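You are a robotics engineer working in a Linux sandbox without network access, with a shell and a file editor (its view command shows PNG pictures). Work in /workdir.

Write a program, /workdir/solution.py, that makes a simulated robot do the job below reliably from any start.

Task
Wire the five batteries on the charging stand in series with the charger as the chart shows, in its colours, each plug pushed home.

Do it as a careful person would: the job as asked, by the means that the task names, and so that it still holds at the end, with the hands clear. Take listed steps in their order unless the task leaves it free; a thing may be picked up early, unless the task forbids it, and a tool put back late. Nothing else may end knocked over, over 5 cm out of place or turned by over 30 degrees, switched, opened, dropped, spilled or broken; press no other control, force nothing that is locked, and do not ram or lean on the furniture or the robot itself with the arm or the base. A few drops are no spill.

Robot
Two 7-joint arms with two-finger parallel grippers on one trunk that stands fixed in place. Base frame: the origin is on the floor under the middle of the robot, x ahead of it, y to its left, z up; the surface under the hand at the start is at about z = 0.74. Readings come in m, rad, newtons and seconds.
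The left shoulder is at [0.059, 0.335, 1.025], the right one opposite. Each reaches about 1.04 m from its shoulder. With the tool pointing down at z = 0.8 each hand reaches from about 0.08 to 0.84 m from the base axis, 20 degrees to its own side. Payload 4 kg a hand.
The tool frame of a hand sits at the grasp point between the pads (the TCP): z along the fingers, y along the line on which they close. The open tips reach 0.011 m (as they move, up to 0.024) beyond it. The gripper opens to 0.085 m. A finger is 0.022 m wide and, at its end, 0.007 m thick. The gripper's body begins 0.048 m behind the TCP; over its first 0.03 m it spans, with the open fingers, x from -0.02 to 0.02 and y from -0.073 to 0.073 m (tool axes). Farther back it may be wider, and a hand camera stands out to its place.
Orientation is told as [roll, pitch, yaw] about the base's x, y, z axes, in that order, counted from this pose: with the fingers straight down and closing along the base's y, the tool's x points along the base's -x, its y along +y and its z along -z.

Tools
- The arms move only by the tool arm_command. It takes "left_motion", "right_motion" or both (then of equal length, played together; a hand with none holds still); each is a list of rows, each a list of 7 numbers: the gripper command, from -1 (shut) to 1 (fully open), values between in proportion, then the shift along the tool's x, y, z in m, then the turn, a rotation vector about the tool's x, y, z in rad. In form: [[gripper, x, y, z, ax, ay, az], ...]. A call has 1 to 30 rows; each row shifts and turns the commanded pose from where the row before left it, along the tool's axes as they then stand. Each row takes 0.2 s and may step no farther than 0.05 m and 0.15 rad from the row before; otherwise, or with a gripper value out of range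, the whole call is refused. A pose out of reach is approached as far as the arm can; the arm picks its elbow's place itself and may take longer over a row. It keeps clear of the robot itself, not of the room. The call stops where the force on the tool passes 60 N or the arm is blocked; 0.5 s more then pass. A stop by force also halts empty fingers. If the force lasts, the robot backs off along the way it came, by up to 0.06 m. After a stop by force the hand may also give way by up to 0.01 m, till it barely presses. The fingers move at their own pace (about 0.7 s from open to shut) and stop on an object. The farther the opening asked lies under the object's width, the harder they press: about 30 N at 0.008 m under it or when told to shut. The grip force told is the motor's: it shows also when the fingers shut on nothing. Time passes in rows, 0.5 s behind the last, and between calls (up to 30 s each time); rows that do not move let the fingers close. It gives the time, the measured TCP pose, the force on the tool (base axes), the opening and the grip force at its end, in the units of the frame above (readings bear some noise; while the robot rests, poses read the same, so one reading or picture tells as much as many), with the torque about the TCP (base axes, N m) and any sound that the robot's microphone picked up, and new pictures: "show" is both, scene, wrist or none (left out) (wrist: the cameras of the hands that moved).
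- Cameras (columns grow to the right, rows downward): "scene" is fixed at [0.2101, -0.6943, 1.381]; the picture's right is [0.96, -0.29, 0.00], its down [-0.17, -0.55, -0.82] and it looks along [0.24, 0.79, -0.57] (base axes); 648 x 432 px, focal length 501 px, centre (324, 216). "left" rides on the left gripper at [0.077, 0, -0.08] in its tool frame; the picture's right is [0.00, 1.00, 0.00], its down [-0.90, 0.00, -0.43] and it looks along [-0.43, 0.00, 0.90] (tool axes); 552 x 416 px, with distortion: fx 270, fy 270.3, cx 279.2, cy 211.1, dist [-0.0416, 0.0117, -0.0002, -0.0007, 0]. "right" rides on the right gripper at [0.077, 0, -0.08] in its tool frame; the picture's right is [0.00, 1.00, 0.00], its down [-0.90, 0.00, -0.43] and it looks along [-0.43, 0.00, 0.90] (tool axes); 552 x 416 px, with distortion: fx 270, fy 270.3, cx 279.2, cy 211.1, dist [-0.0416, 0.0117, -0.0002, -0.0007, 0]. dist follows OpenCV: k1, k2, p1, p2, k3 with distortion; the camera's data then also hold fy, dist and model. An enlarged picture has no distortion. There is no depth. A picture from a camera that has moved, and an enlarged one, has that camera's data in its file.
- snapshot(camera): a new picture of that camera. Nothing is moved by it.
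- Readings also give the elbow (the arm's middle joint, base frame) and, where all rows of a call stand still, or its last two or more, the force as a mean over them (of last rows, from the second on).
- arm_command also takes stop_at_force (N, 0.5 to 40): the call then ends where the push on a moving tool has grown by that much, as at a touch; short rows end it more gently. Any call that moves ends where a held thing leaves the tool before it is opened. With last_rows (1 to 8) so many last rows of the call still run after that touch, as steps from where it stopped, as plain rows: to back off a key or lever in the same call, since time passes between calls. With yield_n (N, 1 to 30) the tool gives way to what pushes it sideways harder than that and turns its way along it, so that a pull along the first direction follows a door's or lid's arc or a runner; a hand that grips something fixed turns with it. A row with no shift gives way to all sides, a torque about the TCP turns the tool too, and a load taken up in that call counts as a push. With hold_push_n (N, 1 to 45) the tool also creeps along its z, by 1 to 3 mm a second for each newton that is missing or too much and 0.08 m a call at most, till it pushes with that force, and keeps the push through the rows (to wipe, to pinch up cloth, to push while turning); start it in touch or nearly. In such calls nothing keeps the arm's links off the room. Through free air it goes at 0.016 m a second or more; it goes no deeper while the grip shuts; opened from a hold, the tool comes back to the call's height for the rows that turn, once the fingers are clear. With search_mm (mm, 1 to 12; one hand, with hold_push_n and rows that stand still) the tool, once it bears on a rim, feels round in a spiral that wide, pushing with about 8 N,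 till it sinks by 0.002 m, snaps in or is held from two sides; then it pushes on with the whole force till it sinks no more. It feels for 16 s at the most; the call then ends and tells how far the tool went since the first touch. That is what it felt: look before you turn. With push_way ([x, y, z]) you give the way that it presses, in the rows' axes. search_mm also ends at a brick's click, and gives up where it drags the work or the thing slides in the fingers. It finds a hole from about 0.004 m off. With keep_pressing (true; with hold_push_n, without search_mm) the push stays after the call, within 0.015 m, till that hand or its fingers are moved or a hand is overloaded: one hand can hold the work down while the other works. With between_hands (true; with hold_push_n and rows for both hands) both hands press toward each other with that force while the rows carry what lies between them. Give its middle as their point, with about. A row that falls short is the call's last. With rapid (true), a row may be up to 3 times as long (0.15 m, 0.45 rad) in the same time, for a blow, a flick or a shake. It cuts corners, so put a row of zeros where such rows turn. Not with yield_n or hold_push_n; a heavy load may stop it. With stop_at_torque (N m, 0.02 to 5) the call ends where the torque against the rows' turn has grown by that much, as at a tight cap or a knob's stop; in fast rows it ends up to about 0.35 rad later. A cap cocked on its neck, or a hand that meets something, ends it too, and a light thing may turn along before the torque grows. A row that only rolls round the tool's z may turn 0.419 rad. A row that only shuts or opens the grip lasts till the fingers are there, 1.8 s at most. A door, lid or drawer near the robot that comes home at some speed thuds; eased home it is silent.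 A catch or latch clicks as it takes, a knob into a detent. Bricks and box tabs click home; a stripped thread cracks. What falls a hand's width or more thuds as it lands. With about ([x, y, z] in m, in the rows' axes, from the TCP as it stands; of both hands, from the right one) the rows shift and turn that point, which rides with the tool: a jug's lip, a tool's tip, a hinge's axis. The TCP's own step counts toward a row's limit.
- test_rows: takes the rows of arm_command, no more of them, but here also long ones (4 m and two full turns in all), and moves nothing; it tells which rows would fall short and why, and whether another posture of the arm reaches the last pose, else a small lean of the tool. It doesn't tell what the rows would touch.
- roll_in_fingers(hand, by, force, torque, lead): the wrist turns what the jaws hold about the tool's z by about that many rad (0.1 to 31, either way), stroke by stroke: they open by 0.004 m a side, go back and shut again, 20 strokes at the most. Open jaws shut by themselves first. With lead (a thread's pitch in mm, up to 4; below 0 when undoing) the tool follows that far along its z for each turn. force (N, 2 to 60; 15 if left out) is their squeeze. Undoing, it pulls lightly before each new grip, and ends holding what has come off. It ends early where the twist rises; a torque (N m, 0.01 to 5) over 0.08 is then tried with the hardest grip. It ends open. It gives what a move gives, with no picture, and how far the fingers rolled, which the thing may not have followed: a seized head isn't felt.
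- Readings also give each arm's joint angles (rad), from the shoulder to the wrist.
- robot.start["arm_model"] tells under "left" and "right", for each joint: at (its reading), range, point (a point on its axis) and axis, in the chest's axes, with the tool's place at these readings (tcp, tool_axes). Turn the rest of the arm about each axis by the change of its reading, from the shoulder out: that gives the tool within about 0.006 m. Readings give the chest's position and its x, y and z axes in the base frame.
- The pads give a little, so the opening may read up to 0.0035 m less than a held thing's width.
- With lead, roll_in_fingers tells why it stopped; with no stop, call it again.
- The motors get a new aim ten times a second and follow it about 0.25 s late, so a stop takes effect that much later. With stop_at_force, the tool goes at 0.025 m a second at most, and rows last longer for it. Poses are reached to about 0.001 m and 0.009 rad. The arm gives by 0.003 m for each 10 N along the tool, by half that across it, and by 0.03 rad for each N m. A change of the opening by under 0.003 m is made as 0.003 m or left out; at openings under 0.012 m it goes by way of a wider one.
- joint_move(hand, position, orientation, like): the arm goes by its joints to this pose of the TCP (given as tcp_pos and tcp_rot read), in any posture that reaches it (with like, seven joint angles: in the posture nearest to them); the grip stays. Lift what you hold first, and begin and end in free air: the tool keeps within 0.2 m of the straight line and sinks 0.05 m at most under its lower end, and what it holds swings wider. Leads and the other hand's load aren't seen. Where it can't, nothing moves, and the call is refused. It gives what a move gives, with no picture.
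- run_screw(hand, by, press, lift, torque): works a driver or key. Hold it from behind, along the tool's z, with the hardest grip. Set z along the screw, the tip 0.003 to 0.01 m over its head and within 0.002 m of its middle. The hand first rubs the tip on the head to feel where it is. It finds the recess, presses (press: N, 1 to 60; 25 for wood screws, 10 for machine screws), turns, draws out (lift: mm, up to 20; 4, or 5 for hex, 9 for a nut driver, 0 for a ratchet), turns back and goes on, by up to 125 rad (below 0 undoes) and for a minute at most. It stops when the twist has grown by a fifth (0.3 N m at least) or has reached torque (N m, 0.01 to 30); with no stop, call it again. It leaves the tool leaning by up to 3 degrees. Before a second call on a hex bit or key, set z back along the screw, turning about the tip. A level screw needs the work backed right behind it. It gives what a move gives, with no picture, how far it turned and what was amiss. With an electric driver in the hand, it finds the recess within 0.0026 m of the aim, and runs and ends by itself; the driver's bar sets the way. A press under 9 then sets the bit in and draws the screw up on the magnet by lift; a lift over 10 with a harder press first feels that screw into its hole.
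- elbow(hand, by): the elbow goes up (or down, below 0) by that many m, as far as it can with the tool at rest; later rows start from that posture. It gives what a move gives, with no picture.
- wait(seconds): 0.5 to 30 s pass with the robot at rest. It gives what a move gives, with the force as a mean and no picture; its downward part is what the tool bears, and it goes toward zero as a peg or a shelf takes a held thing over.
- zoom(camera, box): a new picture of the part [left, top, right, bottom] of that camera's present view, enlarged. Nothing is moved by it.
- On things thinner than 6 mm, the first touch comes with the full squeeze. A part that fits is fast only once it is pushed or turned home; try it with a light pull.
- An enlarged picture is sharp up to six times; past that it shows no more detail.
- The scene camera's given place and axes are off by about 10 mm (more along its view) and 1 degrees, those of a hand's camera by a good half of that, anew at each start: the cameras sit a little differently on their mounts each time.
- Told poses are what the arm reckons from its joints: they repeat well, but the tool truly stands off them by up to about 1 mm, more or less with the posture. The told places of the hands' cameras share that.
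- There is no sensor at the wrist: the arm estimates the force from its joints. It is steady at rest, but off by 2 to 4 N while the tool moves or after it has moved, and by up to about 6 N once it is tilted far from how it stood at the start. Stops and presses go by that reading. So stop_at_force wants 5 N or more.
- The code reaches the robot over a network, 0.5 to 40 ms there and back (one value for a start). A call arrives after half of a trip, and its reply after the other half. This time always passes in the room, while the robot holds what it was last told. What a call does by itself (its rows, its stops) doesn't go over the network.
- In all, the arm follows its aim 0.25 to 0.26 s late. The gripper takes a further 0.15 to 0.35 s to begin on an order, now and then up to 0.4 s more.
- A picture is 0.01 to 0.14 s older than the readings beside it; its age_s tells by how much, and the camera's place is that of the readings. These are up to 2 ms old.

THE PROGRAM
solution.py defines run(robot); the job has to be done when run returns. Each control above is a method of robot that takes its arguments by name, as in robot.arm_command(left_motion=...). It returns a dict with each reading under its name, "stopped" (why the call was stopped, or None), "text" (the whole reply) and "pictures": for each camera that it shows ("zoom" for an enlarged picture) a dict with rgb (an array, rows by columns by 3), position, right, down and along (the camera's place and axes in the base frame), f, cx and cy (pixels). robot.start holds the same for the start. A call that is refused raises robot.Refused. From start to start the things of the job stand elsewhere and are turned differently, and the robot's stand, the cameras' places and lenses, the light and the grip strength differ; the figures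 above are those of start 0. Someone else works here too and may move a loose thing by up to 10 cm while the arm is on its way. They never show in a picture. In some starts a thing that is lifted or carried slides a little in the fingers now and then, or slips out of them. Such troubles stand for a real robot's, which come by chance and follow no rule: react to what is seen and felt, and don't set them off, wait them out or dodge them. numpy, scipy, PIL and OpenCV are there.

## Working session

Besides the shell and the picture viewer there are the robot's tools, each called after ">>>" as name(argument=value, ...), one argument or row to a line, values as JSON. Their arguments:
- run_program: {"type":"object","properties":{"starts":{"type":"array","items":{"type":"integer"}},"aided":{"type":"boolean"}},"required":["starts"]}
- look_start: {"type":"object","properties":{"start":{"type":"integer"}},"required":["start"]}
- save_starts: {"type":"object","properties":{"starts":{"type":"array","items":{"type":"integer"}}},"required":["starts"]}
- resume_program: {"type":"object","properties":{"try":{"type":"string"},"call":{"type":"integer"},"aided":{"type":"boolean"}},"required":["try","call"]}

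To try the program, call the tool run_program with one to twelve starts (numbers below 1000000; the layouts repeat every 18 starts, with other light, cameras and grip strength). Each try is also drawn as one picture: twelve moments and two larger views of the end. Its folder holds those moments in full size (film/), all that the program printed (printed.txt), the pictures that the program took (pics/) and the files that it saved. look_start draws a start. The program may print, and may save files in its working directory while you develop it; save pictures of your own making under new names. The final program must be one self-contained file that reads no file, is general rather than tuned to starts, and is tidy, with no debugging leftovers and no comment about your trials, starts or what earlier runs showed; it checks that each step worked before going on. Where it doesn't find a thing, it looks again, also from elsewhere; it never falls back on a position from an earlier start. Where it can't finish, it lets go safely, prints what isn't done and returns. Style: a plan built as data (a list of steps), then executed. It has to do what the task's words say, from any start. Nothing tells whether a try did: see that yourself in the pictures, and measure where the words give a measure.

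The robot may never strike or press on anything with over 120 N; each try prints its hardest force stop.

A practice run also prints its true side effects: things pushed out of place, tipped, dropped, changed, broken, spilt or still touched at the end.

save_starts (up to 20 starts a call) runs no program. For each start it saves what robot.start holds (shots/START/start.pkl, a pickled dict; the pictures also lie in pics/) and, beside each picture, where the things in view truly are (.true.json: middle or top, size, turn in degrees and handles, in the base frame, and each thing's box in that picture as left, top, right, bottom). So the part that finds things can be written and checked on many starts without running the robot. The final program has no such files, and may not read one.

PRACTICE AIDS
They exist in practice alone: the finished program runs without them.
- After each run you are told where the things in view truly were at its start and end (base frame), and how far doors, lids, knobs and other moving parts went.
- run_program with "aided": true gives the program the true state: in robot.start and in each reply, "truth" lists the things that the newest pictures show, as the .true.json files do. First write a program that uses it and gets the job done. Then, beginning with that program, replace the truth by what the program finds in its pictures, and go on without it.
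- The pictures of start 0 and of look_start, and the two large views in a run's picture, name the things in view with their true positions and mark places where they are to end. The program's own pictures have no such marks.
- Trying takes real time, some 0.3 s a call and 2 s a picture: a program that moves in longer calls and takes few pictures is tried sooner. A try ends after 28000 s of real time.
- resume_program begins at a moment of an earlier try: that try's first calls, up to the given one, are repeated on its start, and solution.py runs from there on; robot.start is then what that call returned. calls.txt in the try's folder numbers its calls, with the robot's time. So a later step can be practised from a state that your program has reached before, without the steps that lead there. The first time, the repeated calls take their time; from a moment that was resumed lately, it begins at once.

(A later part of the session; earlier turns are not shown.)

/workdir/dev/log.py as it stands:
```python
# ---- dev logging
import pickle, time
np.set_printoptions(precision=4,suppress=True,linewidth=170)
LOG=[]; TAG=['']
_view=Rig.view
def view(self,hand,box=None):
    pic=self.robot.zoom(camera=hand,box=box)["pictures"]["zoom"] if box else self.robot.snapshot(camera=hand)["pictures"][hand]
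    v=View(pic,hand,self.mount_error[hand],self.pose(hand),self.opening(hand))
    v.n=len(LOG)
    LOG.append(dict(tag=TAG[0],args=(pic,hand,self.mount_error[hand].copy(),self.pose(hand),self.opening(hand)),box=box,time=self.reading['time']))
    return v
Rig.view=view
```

View /workdir/pics/m.png

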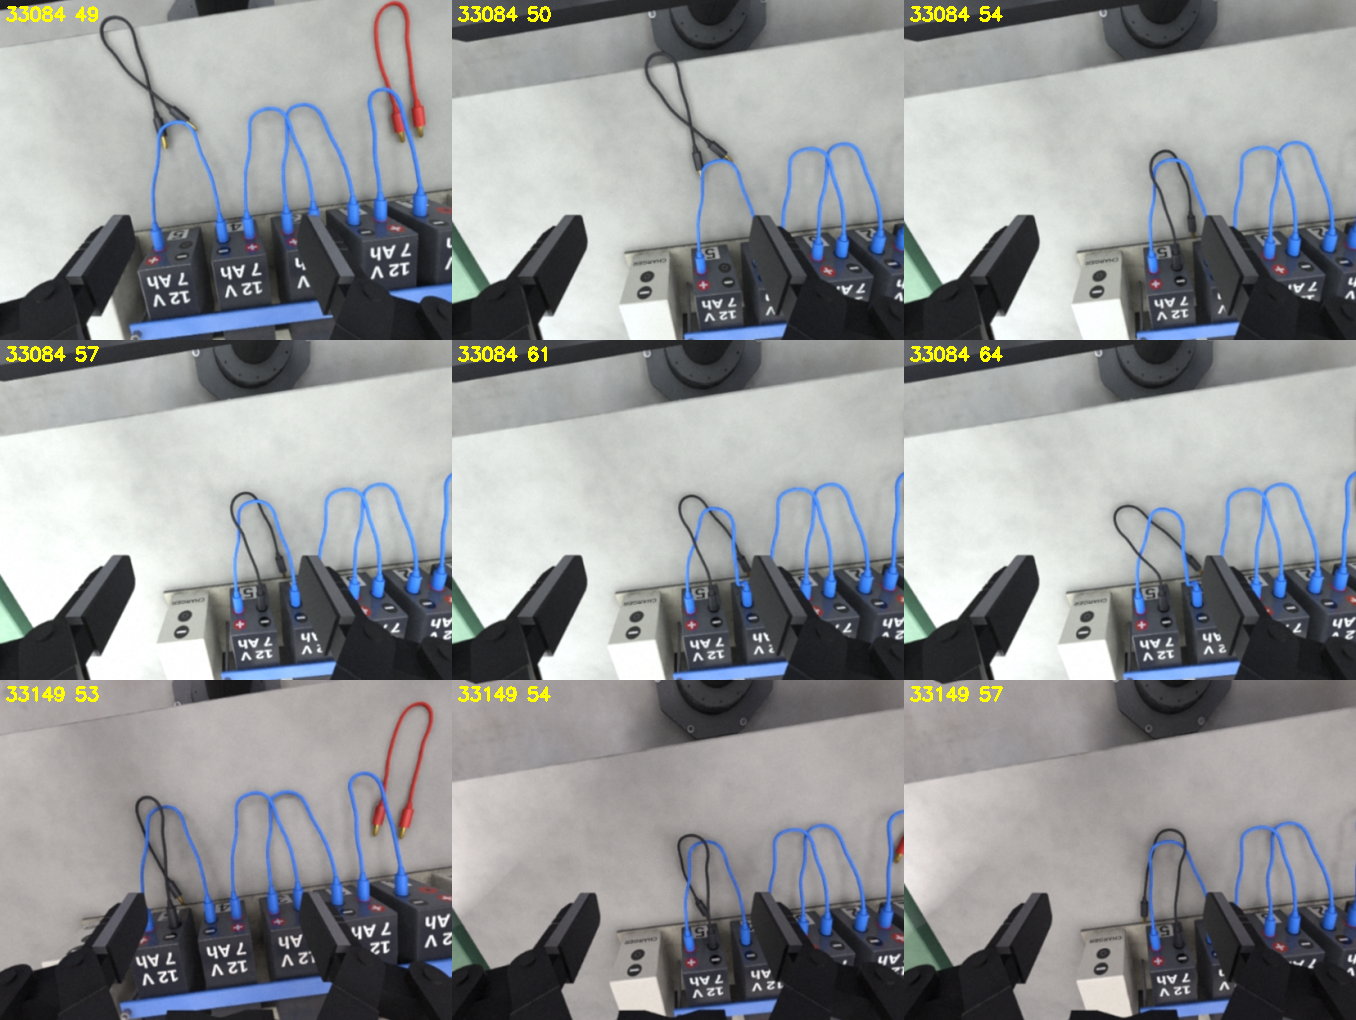

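```bash
cd /workdir && bash dev/build.sh && wc solution.py && awk 'length>120' solution.py | wc -l && python3 -m pyflakes solution.py; cat dev/build.sh; sed -n 1,420p solution.py
```

```text
 1645 10688 83825 solution.py
0
#!/bin/bash
cd /workdir; cat src/*.py > dev/lib.py
if [ -n "$1" ]; then cat dev/lib.py dev/log.py dev/$1.py > solution.py; else cp dev/lib.py solution.py; fi
python3 -m py_compile solution.py
"""Wire five batteries in series with the charger, in the colours of the chart.

The hand cameras are calibrated on the signs of the stand, which also give the polarity of
every socket. The leads are found in several views from above, a plan of steps is built from
them, and each step is carried out and checked.
"""
import contextlib
import itertools
import re
from dataclasses import dataclass, field, replace

import cv2
import numpy as np
from scipy import ndimage
from scipy.optimize import least_squares
from scipy.spatial.transform import Rotation

HANDS = ("left", "right")
SIDE = {"left": 1.0, "right": -1.0}
COLOURS = ("red", "blue", "black")
UP = np.array([0.0, 0.0, 1.0])
TOOL_DOWN = np.diag([-1.0, 1.0, -1.0])

# The robot (m, rad, N). The right arm is the left one's mirror image.
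SHOULDER = np.array([0.059, 0.335, 1.025])
UPPER_ARM, FOREARM, HAND_LENGTH = 0.421, 0.314, 0.310
EASY_POSTURE = [-0.6, 0.4, 0.0, 1.4, 0.0, 1.4, 2.4]
CAMERA_AT = np.array([0.077, 0.0, -0.08])
CAMERA_ALONG = np.array([-0.43, 0.0, 0.90])
ARM_STIFFNESS = 2000.0
FULL_OPENING = 0.085
TIP_REACH = 0.0243
FINGER_HALF_WIDTH = 0.011

# The stand (m). Sockets are listed from left to right, from the middle of the row.
TABLE_Z = 0.74
SOCKET_HEIGHT = 0.0618
STAND_HEIGHT = 0.106
SOCKET_Y = np.array([0.2805] + [0.088 * (2 - k) + s for k in range(5) for s in (0.018, -0.018)] + [-0.2805])
SIGN_RISE = np.array([0.029] + [0.0274] * 10 + [0.029])

# A lead (m).
BARREL_LENGTH, BARREL_RADIUS = 0.028, 0.007
PIN_LENGTH, PIN_RADIUS = 0.018, 0.0029
BOOT_LENGTH = 0.010
CABLE_LENGTH, CABLE_RADIUS = 0.30, 0.0022


class Trouble(Exception):
    """A step did not work out."""


def unit(v):
    return v / np.maximum(np.linalg.norm(v, axis=-1, keepdims=True), 1e-9)


def ramp(x, low, high):
    return np.clip((x - low) / (high - low), 0.0, 1.0)


def wrap(angle):
    return (angle + np.pi) % (2 * np.pi) - np.pi


def turn(rotvec):
    return Rotation.from_rotvec(rotvec).as_matrix()


def angle_between(a, b):
    return Rotation.from_matrix(a.T @ b).magnitude()


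def heading(yaw, pitch=0.0):
    """The unit vector with this yaw that rises by this pitch."""
    yaw, pitch = np.broadcast_arrays(yaw, pitch)
    return np.stack([np.cos(yaw) * np.cos(pitch), np.sin(yaw) * np.cos(pitch), np.sin(pitch)], -1)


def tool_axes(tilt, yaw, reverse=False):
    """Axes of a tool whose fingers point down and, by tilt, toward the heading yaw.

    The camera is behind the fingers or, in reverse, ahead of them.
    """
    return Rotation.from_euler("xyz", [0.0, -tilt, yaw]).as_matrix() @ TOOL_DOWN @ turn([0.0, 0.0, np.pi * reverse])


def looking_at(target, distance, axes):
    """The tool pose with these axes whose camera has the target in the middle of its picture."""
    return target - axes @ (distance * CAMERA_ALONG + CAMERA_AT), axes


# ---------------------------------------------------------------- the arms

def outward_yaw(hand, axes):
    """How far the tool is turned to the arm's own side, within the one turn that the wrist can make."""
    return (SIDE[hand] * np.arctan2(-axes[1, 0], -axes[0, 0]) + 1.5) % (2 * np.pi) - 1.5


def strain(hand, pose):
    """How far a pose is beyond the easy reach of an arm with its elbow up: 0 within it, 1 at its limit."""
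    at, axes = pose
    mirror = np.array([1.0, SIDE[hand], 1.0])
    wrist = (at - HAND_LENGTH * axes[:, 2]) * mirror - SHOULDER
    reach = np.linalg.norm(wrist)
    stretch = max(0.0, (reach - 0.66) / 0.055, (0.31 - reach) / 0.042)
    if stretch > 1:
        return stretch
    along = (reach ** 2 + UPPER_ARM ** 2 - FOREARM ** 2) / (2 * reach)
    outward, swivels = unit(np.cross(UP, wrist)), np.linspace(0.0, 1.0, 21)
    around = np.outer(np.cos(swivels), np.cross(wrist / reach, outward)) + np.outer(np.sin(swivels), outward)
    elbows = along * wrist / reach + np.sqrt(UPPER_ARM ** 2 - along ** 2) * around
    x, y, z = ((wrist - elbows) * mirror @ axes).T / FOREARM
    rough = outward_yaw(hand, axes) - np.arctan2(wrist[1], wrist[0])
    twist = rough + wrap(-np.arctan2(SIDE[hand] * y, -x) - rough)
    free = (abs(twist - np.pi) < np.pi - 0.2) & (z > -0.36)
    swivel = swivels[free].min(initial=1.2)
    upright = 0.07 - elbows[0, :2] @ unit(wrist[:2])
    return max(stretch, (swivel - 0.25) / 0.6, upright / 0.06)


class Rig:
    """Moves the arms by absolute poses (position, axes) and keeps what was last read and heard."""

    def __init__(self, robot):
        self.robot = robot
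        self.reading = robot.start
        self.aim = {hand: self.pose(hand) for hand in HANDS}
        self.width = {hand: FULL_OPENING for hand in HANDS}
        self.mount_error = {hand: np.zeros(6) for hand in HANDS}
        self.heard = ""
        self.popped = False

    def pose(self, hand):
        axes = Rotation.from_euler("xyz", self.reading[hand + "_tcp_rot"]).as_matrix() @ TOOL_DOWN
        return np.array(self.reading[hand + "_tcp_pos"]), axes

    def opening(self, hand):
        return self.reading[hand + "_opening"]

    def force(self, hand):
        return np.array(self.reading[hand + "_ft_force"])

    def rows(self, hand, poses, step=0.048, swing=0.145):
        """Rows that lead on straight lines from the present aim through the poses."""
        grip = float(np.clip(2 * self.width[hand] / FULL_OPENING - 1, -1, 1))
        rows, (here, axes), ahead = [], self.aim[hand], list(poses)
        while ahead:
            yaw = outward_yaw(hand, ahead[0][1]) - outward_yaw(hand, axes)
            if abs(yaw) > 2.0:
                ahead.insert(0, (here + (ahead[0][0] - here) / 3, turn(UP * SIDE[hand] * yaw / 3) @ axes))
            there, new_axes = ahead.pop(0)
            spin = Rotation.from_matrix(axes.T @ new_axes).as_rotvec()
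            count = int(np.ceil(max(np.linalg.norm(there - here) / step, np.linalg.norm(spin) / swing, 1)))
            for k in range(count):
                shift = (axes @ turn(spin * k / count)).T @ (there - here) / count
                rows.append([grip, *shift.tolist(), *(spin / count).tolist()])
            here, axes = there, new_axes
        return rows

    def move(self, hand, *poses, width=None, step=0.048, still=0, pressing=False, **options):
        """Go through the poses, then rest for `still` rows. Tells whether the call ran to its end."""
        if width is not None:
            self.width[hand] = width
        poses = poses or (self.aim[hand],)
        rows = self.rows(hand, poses, step)
        rows += [[rows[0][0], 0, 0, 0, 0, 0, 0]] * still
        self.heard = ""
        for first in range(0, len(rows), 30):
            self.reading = self.robot.arm_command(**{hand + "_motion": rows[first:first + 30]}, **options)
            self.heard += " ".join(re.findall(r"heard: .*", self.reading["text"]))
            self.popped |= "pop" in self.heard
            if self.reading["stopped"]:
                self.aim[hand] = self.pose(hand)
                return False
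        self.aim[hand] = poses[-1]
        if not pressing:
            self.correct_aim(hand)
        return True

    def correct_aim(self, hand):
        """Keep the reckoned aim near the measured pose; a pose that fell short replaces it."""
        (aim, aim_axes), (at, axes) = self.aim[hand], self.pose(hand)
        share = 0.3 if self.is_at(hand, self.aim[hand], 0.0025, 0.02) else 1.0
        spin = Rotation.from_matrix(aim_axes.T @ axes).as_rotvec()
        self.aim[hand] = aim + share * (at - aim), aim_axes @ turn(share * spin)

    def is_at(self, hand, pose, distance=0.003, angle=0.03):
        at, axes = self.pose(hand)
        return np.linalg.norm(at - pose[0]) < distance and angle_between(axes, pose[1]) < angle

    def feel(self, hand, pose, force, step=0.005):
        """Go slowly to a pose and tell whether it got there. A first stop at this force may be the reading's noise."""
        for _ in range(2):
            if self.move(hand, pose, step=step, stop_at_force=force) or self.is_at(hand, pose, 0.004):
                return True
        return False

    def view(self, hand, box=None):
        """A picture of the hand's camera, or an enlarged one of this box in it."""
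        reply = self.robot.zoom(camera=hand, box=box) if box else self.robot.snapshot(camera=hand)
        picture = reply["pictures"]["zoom" if box else hand]
        return View(picture, hand, self.mount_error[hand], self.pose(hand), self.opening(hand))

    def park(self, hand):
        """Raise the hand, put it out of the other one's way and unwind the arm if it needs that."""
        at, axes = self.aim[hand]
        rest = np.array([0.44, SIDE[hand] * 0.54, 1.06]), tool_axes(0.0, SIDE[hand] * 1.2)
        if not self.is_at(hand, rest, 0.03, 0.3):
            self.move(hand, (np.r_[at[:2], max(at[2], TABLE_Z + 0.21)], axes), rest, width=FULL_OPENING)
        for rise in (0.0, 0.02, -0.02, 0.01):
            if self.is_at(hand, rest, 0.03, 0.3) and not self.contorted(hand):
                return
            with contextlib.suppress(self.robot.Refused):
                self.reading = self.robot.joint_move(hand=hand, position=(rest[0] + rise * UP).tolist(),
                                                     orientation=[0.0, 0.0, SIDE[hand] * 1.2], like=EASY_POSTURE)
            self.aim[hand] = self.pose(hand)

    def contorted(self, hand):
        """Whether the shoulder or the wrist has flipped over, the hand is wound up, or the elbow has sunk."""
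        angles = self.reading[hand + "_joint angles"]
        wound = angles[6] + outward_yaw(hand, self.pose(hand)[1]) < -1.0
        return angles[1] < 0 or abs(angles[4]) > 2.2 or wound or self.reading[hand + "_elbow"][2] < SHOULDER[2] + 0.1


# ---------------------------------------------------------------- pictures

class View:
    """A hand camera's picture without distortion, with the place it was taken from."""

    def __init__(self, picture, hand, mount_error, tool, opening):
        self.hand, self.tool, self.opening = hand, tool, opening
        self.f = picture["f"]
        self.lens = np.array([[self.f, 0, picture["cx"] - 0.5],
                              [0, picture.get("fy", self.f), picture["cy"] - 0.5], [0, 0, 1]])
        self.rgb = np.ascontiguousarray(picture["rgb"])
        if picture.get("dist") is not None:
            self.rgb = cv2.undistort(self.rgb, self.lens, np.array(picture["dist"], float))
        self.told = np.array(picture["position"]), np.array([picture[k] for k in ("right", "down", "along")]).T
        self.place(mount_error)

    def place(self, mount_error):
        position, axes = self.told
        self.position, self.axes = position + axes @ mount_error[:3], axes @ turn(mount_error[3:])
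        self.matrix = self.axes @ self.lens.T

    def project(self, points):
        q = (points - self.position) @ self.matrix
        return q[..., :2] / np.maximum(q[..., 2:], 1e-3)

    def rays(self, pixels):
        pixels = np.asarray(pixels, float)
        return unit(np.concatenate([pixels, np.ones_like(pixels[..., :1])], -1) @ np.linalg.inv(self.matrix))

    def on_level(self, pixels, z):
        rays = self.rays(pixels)
        return self.position + rays * ((z - self.position[2]) / np.minimum(rays[..., 2:], -1e-3))

    def shows(self, point, border=0):
        u, v = self.project(point)
        return border < u < self.rgb.shape[1] - border and border < v < self.rgb.shape[0] - border

    def box_around(self, point, share):
        """The box in the picture, of this share of its size, that has the point nearest to its middle."""
        size = np.array(self.rgb.shape[1::-1])
        corner = np.clip(self.project(point) - share * size / 2, 0, (1 - share) * size)
        return np.r_[corner, corner + share * size].astype(int).tolist()

    def sample(self, image, points):
        """The image's values where the points (at least a 2-D array of them) appear; 0 outside."""
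        pixels = self.project(points).astype(np.float32)
        flat = pixels.reshape(-1, pixels.shape[-2], 2)
        parts = [cv2.remap(image, flat[k:k + 30000], None, cv2.INTER_LINEAR) for k in range(0, len(flat), 30000)]
        return np.concatenate(parts).reshape(pixels.shape[:-1] + image.shape[2:])


# ---------------------------------------------------------------- the stand

@dataclass
class Stand:
    """The row of sockets: its middle, the heading into the sockets, and which of them are plus."""
    middle: np.ndarray
    yaw: float
    plus: list = None

    @property
    def axes(self):
        return turn([0.0, 0.0, self.yaw])

    @property
    def inward(self):
        return heading(self.yaw)

    @property
    def left(self):
        return self.axes[:, 1]

    @property
    def table(self):
        return self.middle[2] - SOCKET_HEIGHT

    def at(self, inward, left, height):
        """A point given from the table's top under the middle of the row."""
        return self.middle + self.axes @ np.array([inward, left, height - SOCKET_HEIGHT])

    def local(self, points):
        return (points - self.middle) @ self.axes + SOCKET_HEIGHT * UP

    def socket(self, index):
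        return self.at(0.0, SOCKET_Y[index], SOCKET_HEIGHT)

    def sign(self, index):
        return self.socket(index) + SIGN_RISE[index] * UP


MARK_GRAIN = 0.00025


def mark_template(kind):
    """The look of a plus or a minus sign."""
    across, down = np.meshgrid(*[np.arange(-32, 33) * MARK_GRAIN] * 2)
    shape = (abs(across) < 0.006) & (abs(down) < 0.0015)
    shape = shape | shape.T if kind == "plus" else shape[4:-4]
    return cv2.GaussianBlur(shape.astype(np.float32), (0, 0), 1.5)


def find_mark(view, stand, point, kind, reach):
    """Where a mark near this point of the socket face is seen, and how well it matches."""
    if not view.shows(point, 12):
        return point, 0.0
    template, margin = mark_template(kind), int(reach / MARK_GRAIN)
    down, across = [(np.arange(n + 2 * margin) - n // 2 - margin) * MARK_GRAIN for n in template.shape]
    patch = view.sample(view.rgb, point + across[None, :, None] * stand.left + down[:, None, None] * UP)
    match = cv2.matchTemplate(patch[..., 1].astype(np.float32), template, cv2.TM_CCOEFF_NORMED)
    row, column = np.unravel_index(match.argmax(), match.shape)
    if not (0 < row < 2 * margin and 0 < column < 2 * margin):
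        return point, 0.0

    def peak(a, b, c):
        return (a - c) / min(2 * (a - 2 * b + c), -1e-9)

    rise = row - margin + peak(*match[row - 1:row + 2, column])
    side = column - margin + peak(*match[row, column - 1:column + 2])
    return point + MARK_GRAIN * (side * stand.left + rise * UP), float(match[row, column])


def spot_stand(view):
    """The stand's rough place and polarity from its red sockets and the red signs over them, or None."""
    rgb = cv2.GaussianBlur(view.rgb.astype(np.float32), (0, 0), 0.7)
    rgb = rgb / np.median(rgb[:150].reshape(-1, 3), axis=0)
    red = (rgb[..., 0] - rgb[..., 1]) / (rgb[..., 0] + rgb[..., 1] + 0.1) > 0.13
    _, _, stats, centres = cv2.connectedComponentsWithStats(red.astype(np.uint8))
    centres = centres[(stats[:, 4] >= 10) & (stats[:, 2:4].max(1) < 36)]
    level = TABLE_Z + SOCKET_HEIGHT
    low, high = view.on_level(centres, level), view.on_level(centres, level + SIGN_RISE[1])
    columns = low[np.linalg.norm(low[:, None, :2] - high[None, :, :2], axis=2).min(1, initial=1.0) < 0.012]
    guesses = []
    for (first, last), index in itertools.product(itertools.permutations(columns, 2), (9, 10)):
        span, yaw = SOCKET_Y[0] - SOCKET_Y[index], np.arctan2(last[0] - first[0], first[1] - last[1])
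        if abs(yaw) < 0.6 and abs(np.linalg.norm(last - first) / span - 1) < 0.15:
            places = first + np.outer(SOCKET_Y[0] - SOCKET_Y, last - first) / span
            gaps = np.linalg.norm(places[:, None] - columns, axis=2).min(1)
            plus = [True] + [bool(gaps[k] < gaps[k + 1 if k % 2 else k - 1]) for k in range(1, 11)] + [False]
            if gaps[plus].max() < 0.012:
                guesses.append((gaps[plus].sum(), Stand(places.mean(0), yaw, plus)))
    return min(guesses, key=lambda g: g[0])[1] if guesses else None


def fit_stand(stand, views):
    """The stand's pose and both cameras' mounts, fitted to the signs in the views; None if these do not fit."""
    state = np.r_[np.zeros(12), stand.middle, stand.yaw]
    first_guess, slack = state.copy(), np.r_[([0.02] * 3 + [0.03] * 3) * 2, 1.0, 1.0, 0.001, 1.0]

    def apply(state):
        for view in views:
            view.place(state[6 * HANDS.index(view.hand):][:6])
        return Stand(state[12:15].copy(), state[15], stand.plus)

    def misfit(state):
        fitted = apply(state)
        return np.concatenate([view.project(fitted.sign(k)) - pixel for view, k, pixel in seen]
                              + [(state - first_guess) / slack])

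    for reach in (0.028, 0.016, 0.008, 0.004):
        fitted, seen = apply(state), []
        for view, k in itertools.product(views, range(12)):
            point, match = find_mark(view, fitted, fitted.sign(k), "plus" if stand.plus[k] else "minus", reach)
            if match > 0.8:
                seen.append((view, k, view.project(point)))
        result = least_squares(misfit, state, loss="soft_l1", f_scale=0.4, x_scale=0.002)
        state = result.x
    enough = all(sum(view.hand == hand for view, _, _ in seen) >= 18 for hand in HANDS)
    if not enough or len({k for _, k, _ in seen}) < 12 or np.median(abs(result.fun)) > 0.8:
        return None
    return apply(state), dict(zip(HANDS, state[:12].reshape(2, 6)))


def calibration_views(rig, stand):
    """Views of the stand's signs with each hand's camera, from several sides."""
    views = []
    for hand in HANDS:
        for left, tilt, yaw, spin in [(0.0, 0.55, 0.0, 0.0), (0.12, 0.45, -0.4, 0.0), (0.15, 0.15, 0.0, 0.0),
                                      (0.15, 0.40, 0.0, -0.7), (0.15, 0.45, 0.6, 0.0)]:
            axes = tool_axes(tilt, stand.yaw + SIDE[hand] * yaw) @ turn([0.0, 0.0, SIDE[hand] * spin])
            rig.move(hand, looking_at(stand.at(0.0, SIDE[hand] * left, 0.085), 0.26, axes), width=FULL_OPENING, still=3)
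            views.append(rig.view(hand))
        if hand == "left":
            rig.park(hand)
    return views


def find_stand(rig):
    """Find the stand, read its polarity and calibrate the hand cameras on it."""
    for x, y, z, tilt in [(0.41, 0.008, 1.04, 0.42), (0.50, 0.0, 1.00, 0.40), (0.41, 0.02, 1.00, 0.40),
                          (0.40, 0.10, 1.06, 0.25), (0.42, -0.08, 1.04, 0.35)]:
        rig.park("right")
        if rig.contorted("left"):
            rig.park("left")
        rig.move("left", (np.array([x, y, z]), tool_axes(tilt, 0.0)), width=FULL_OPENING, still=2)
        first = rig.view("left")
        rough = spot_stand(first)
python3.13: No module named pyflakes
```

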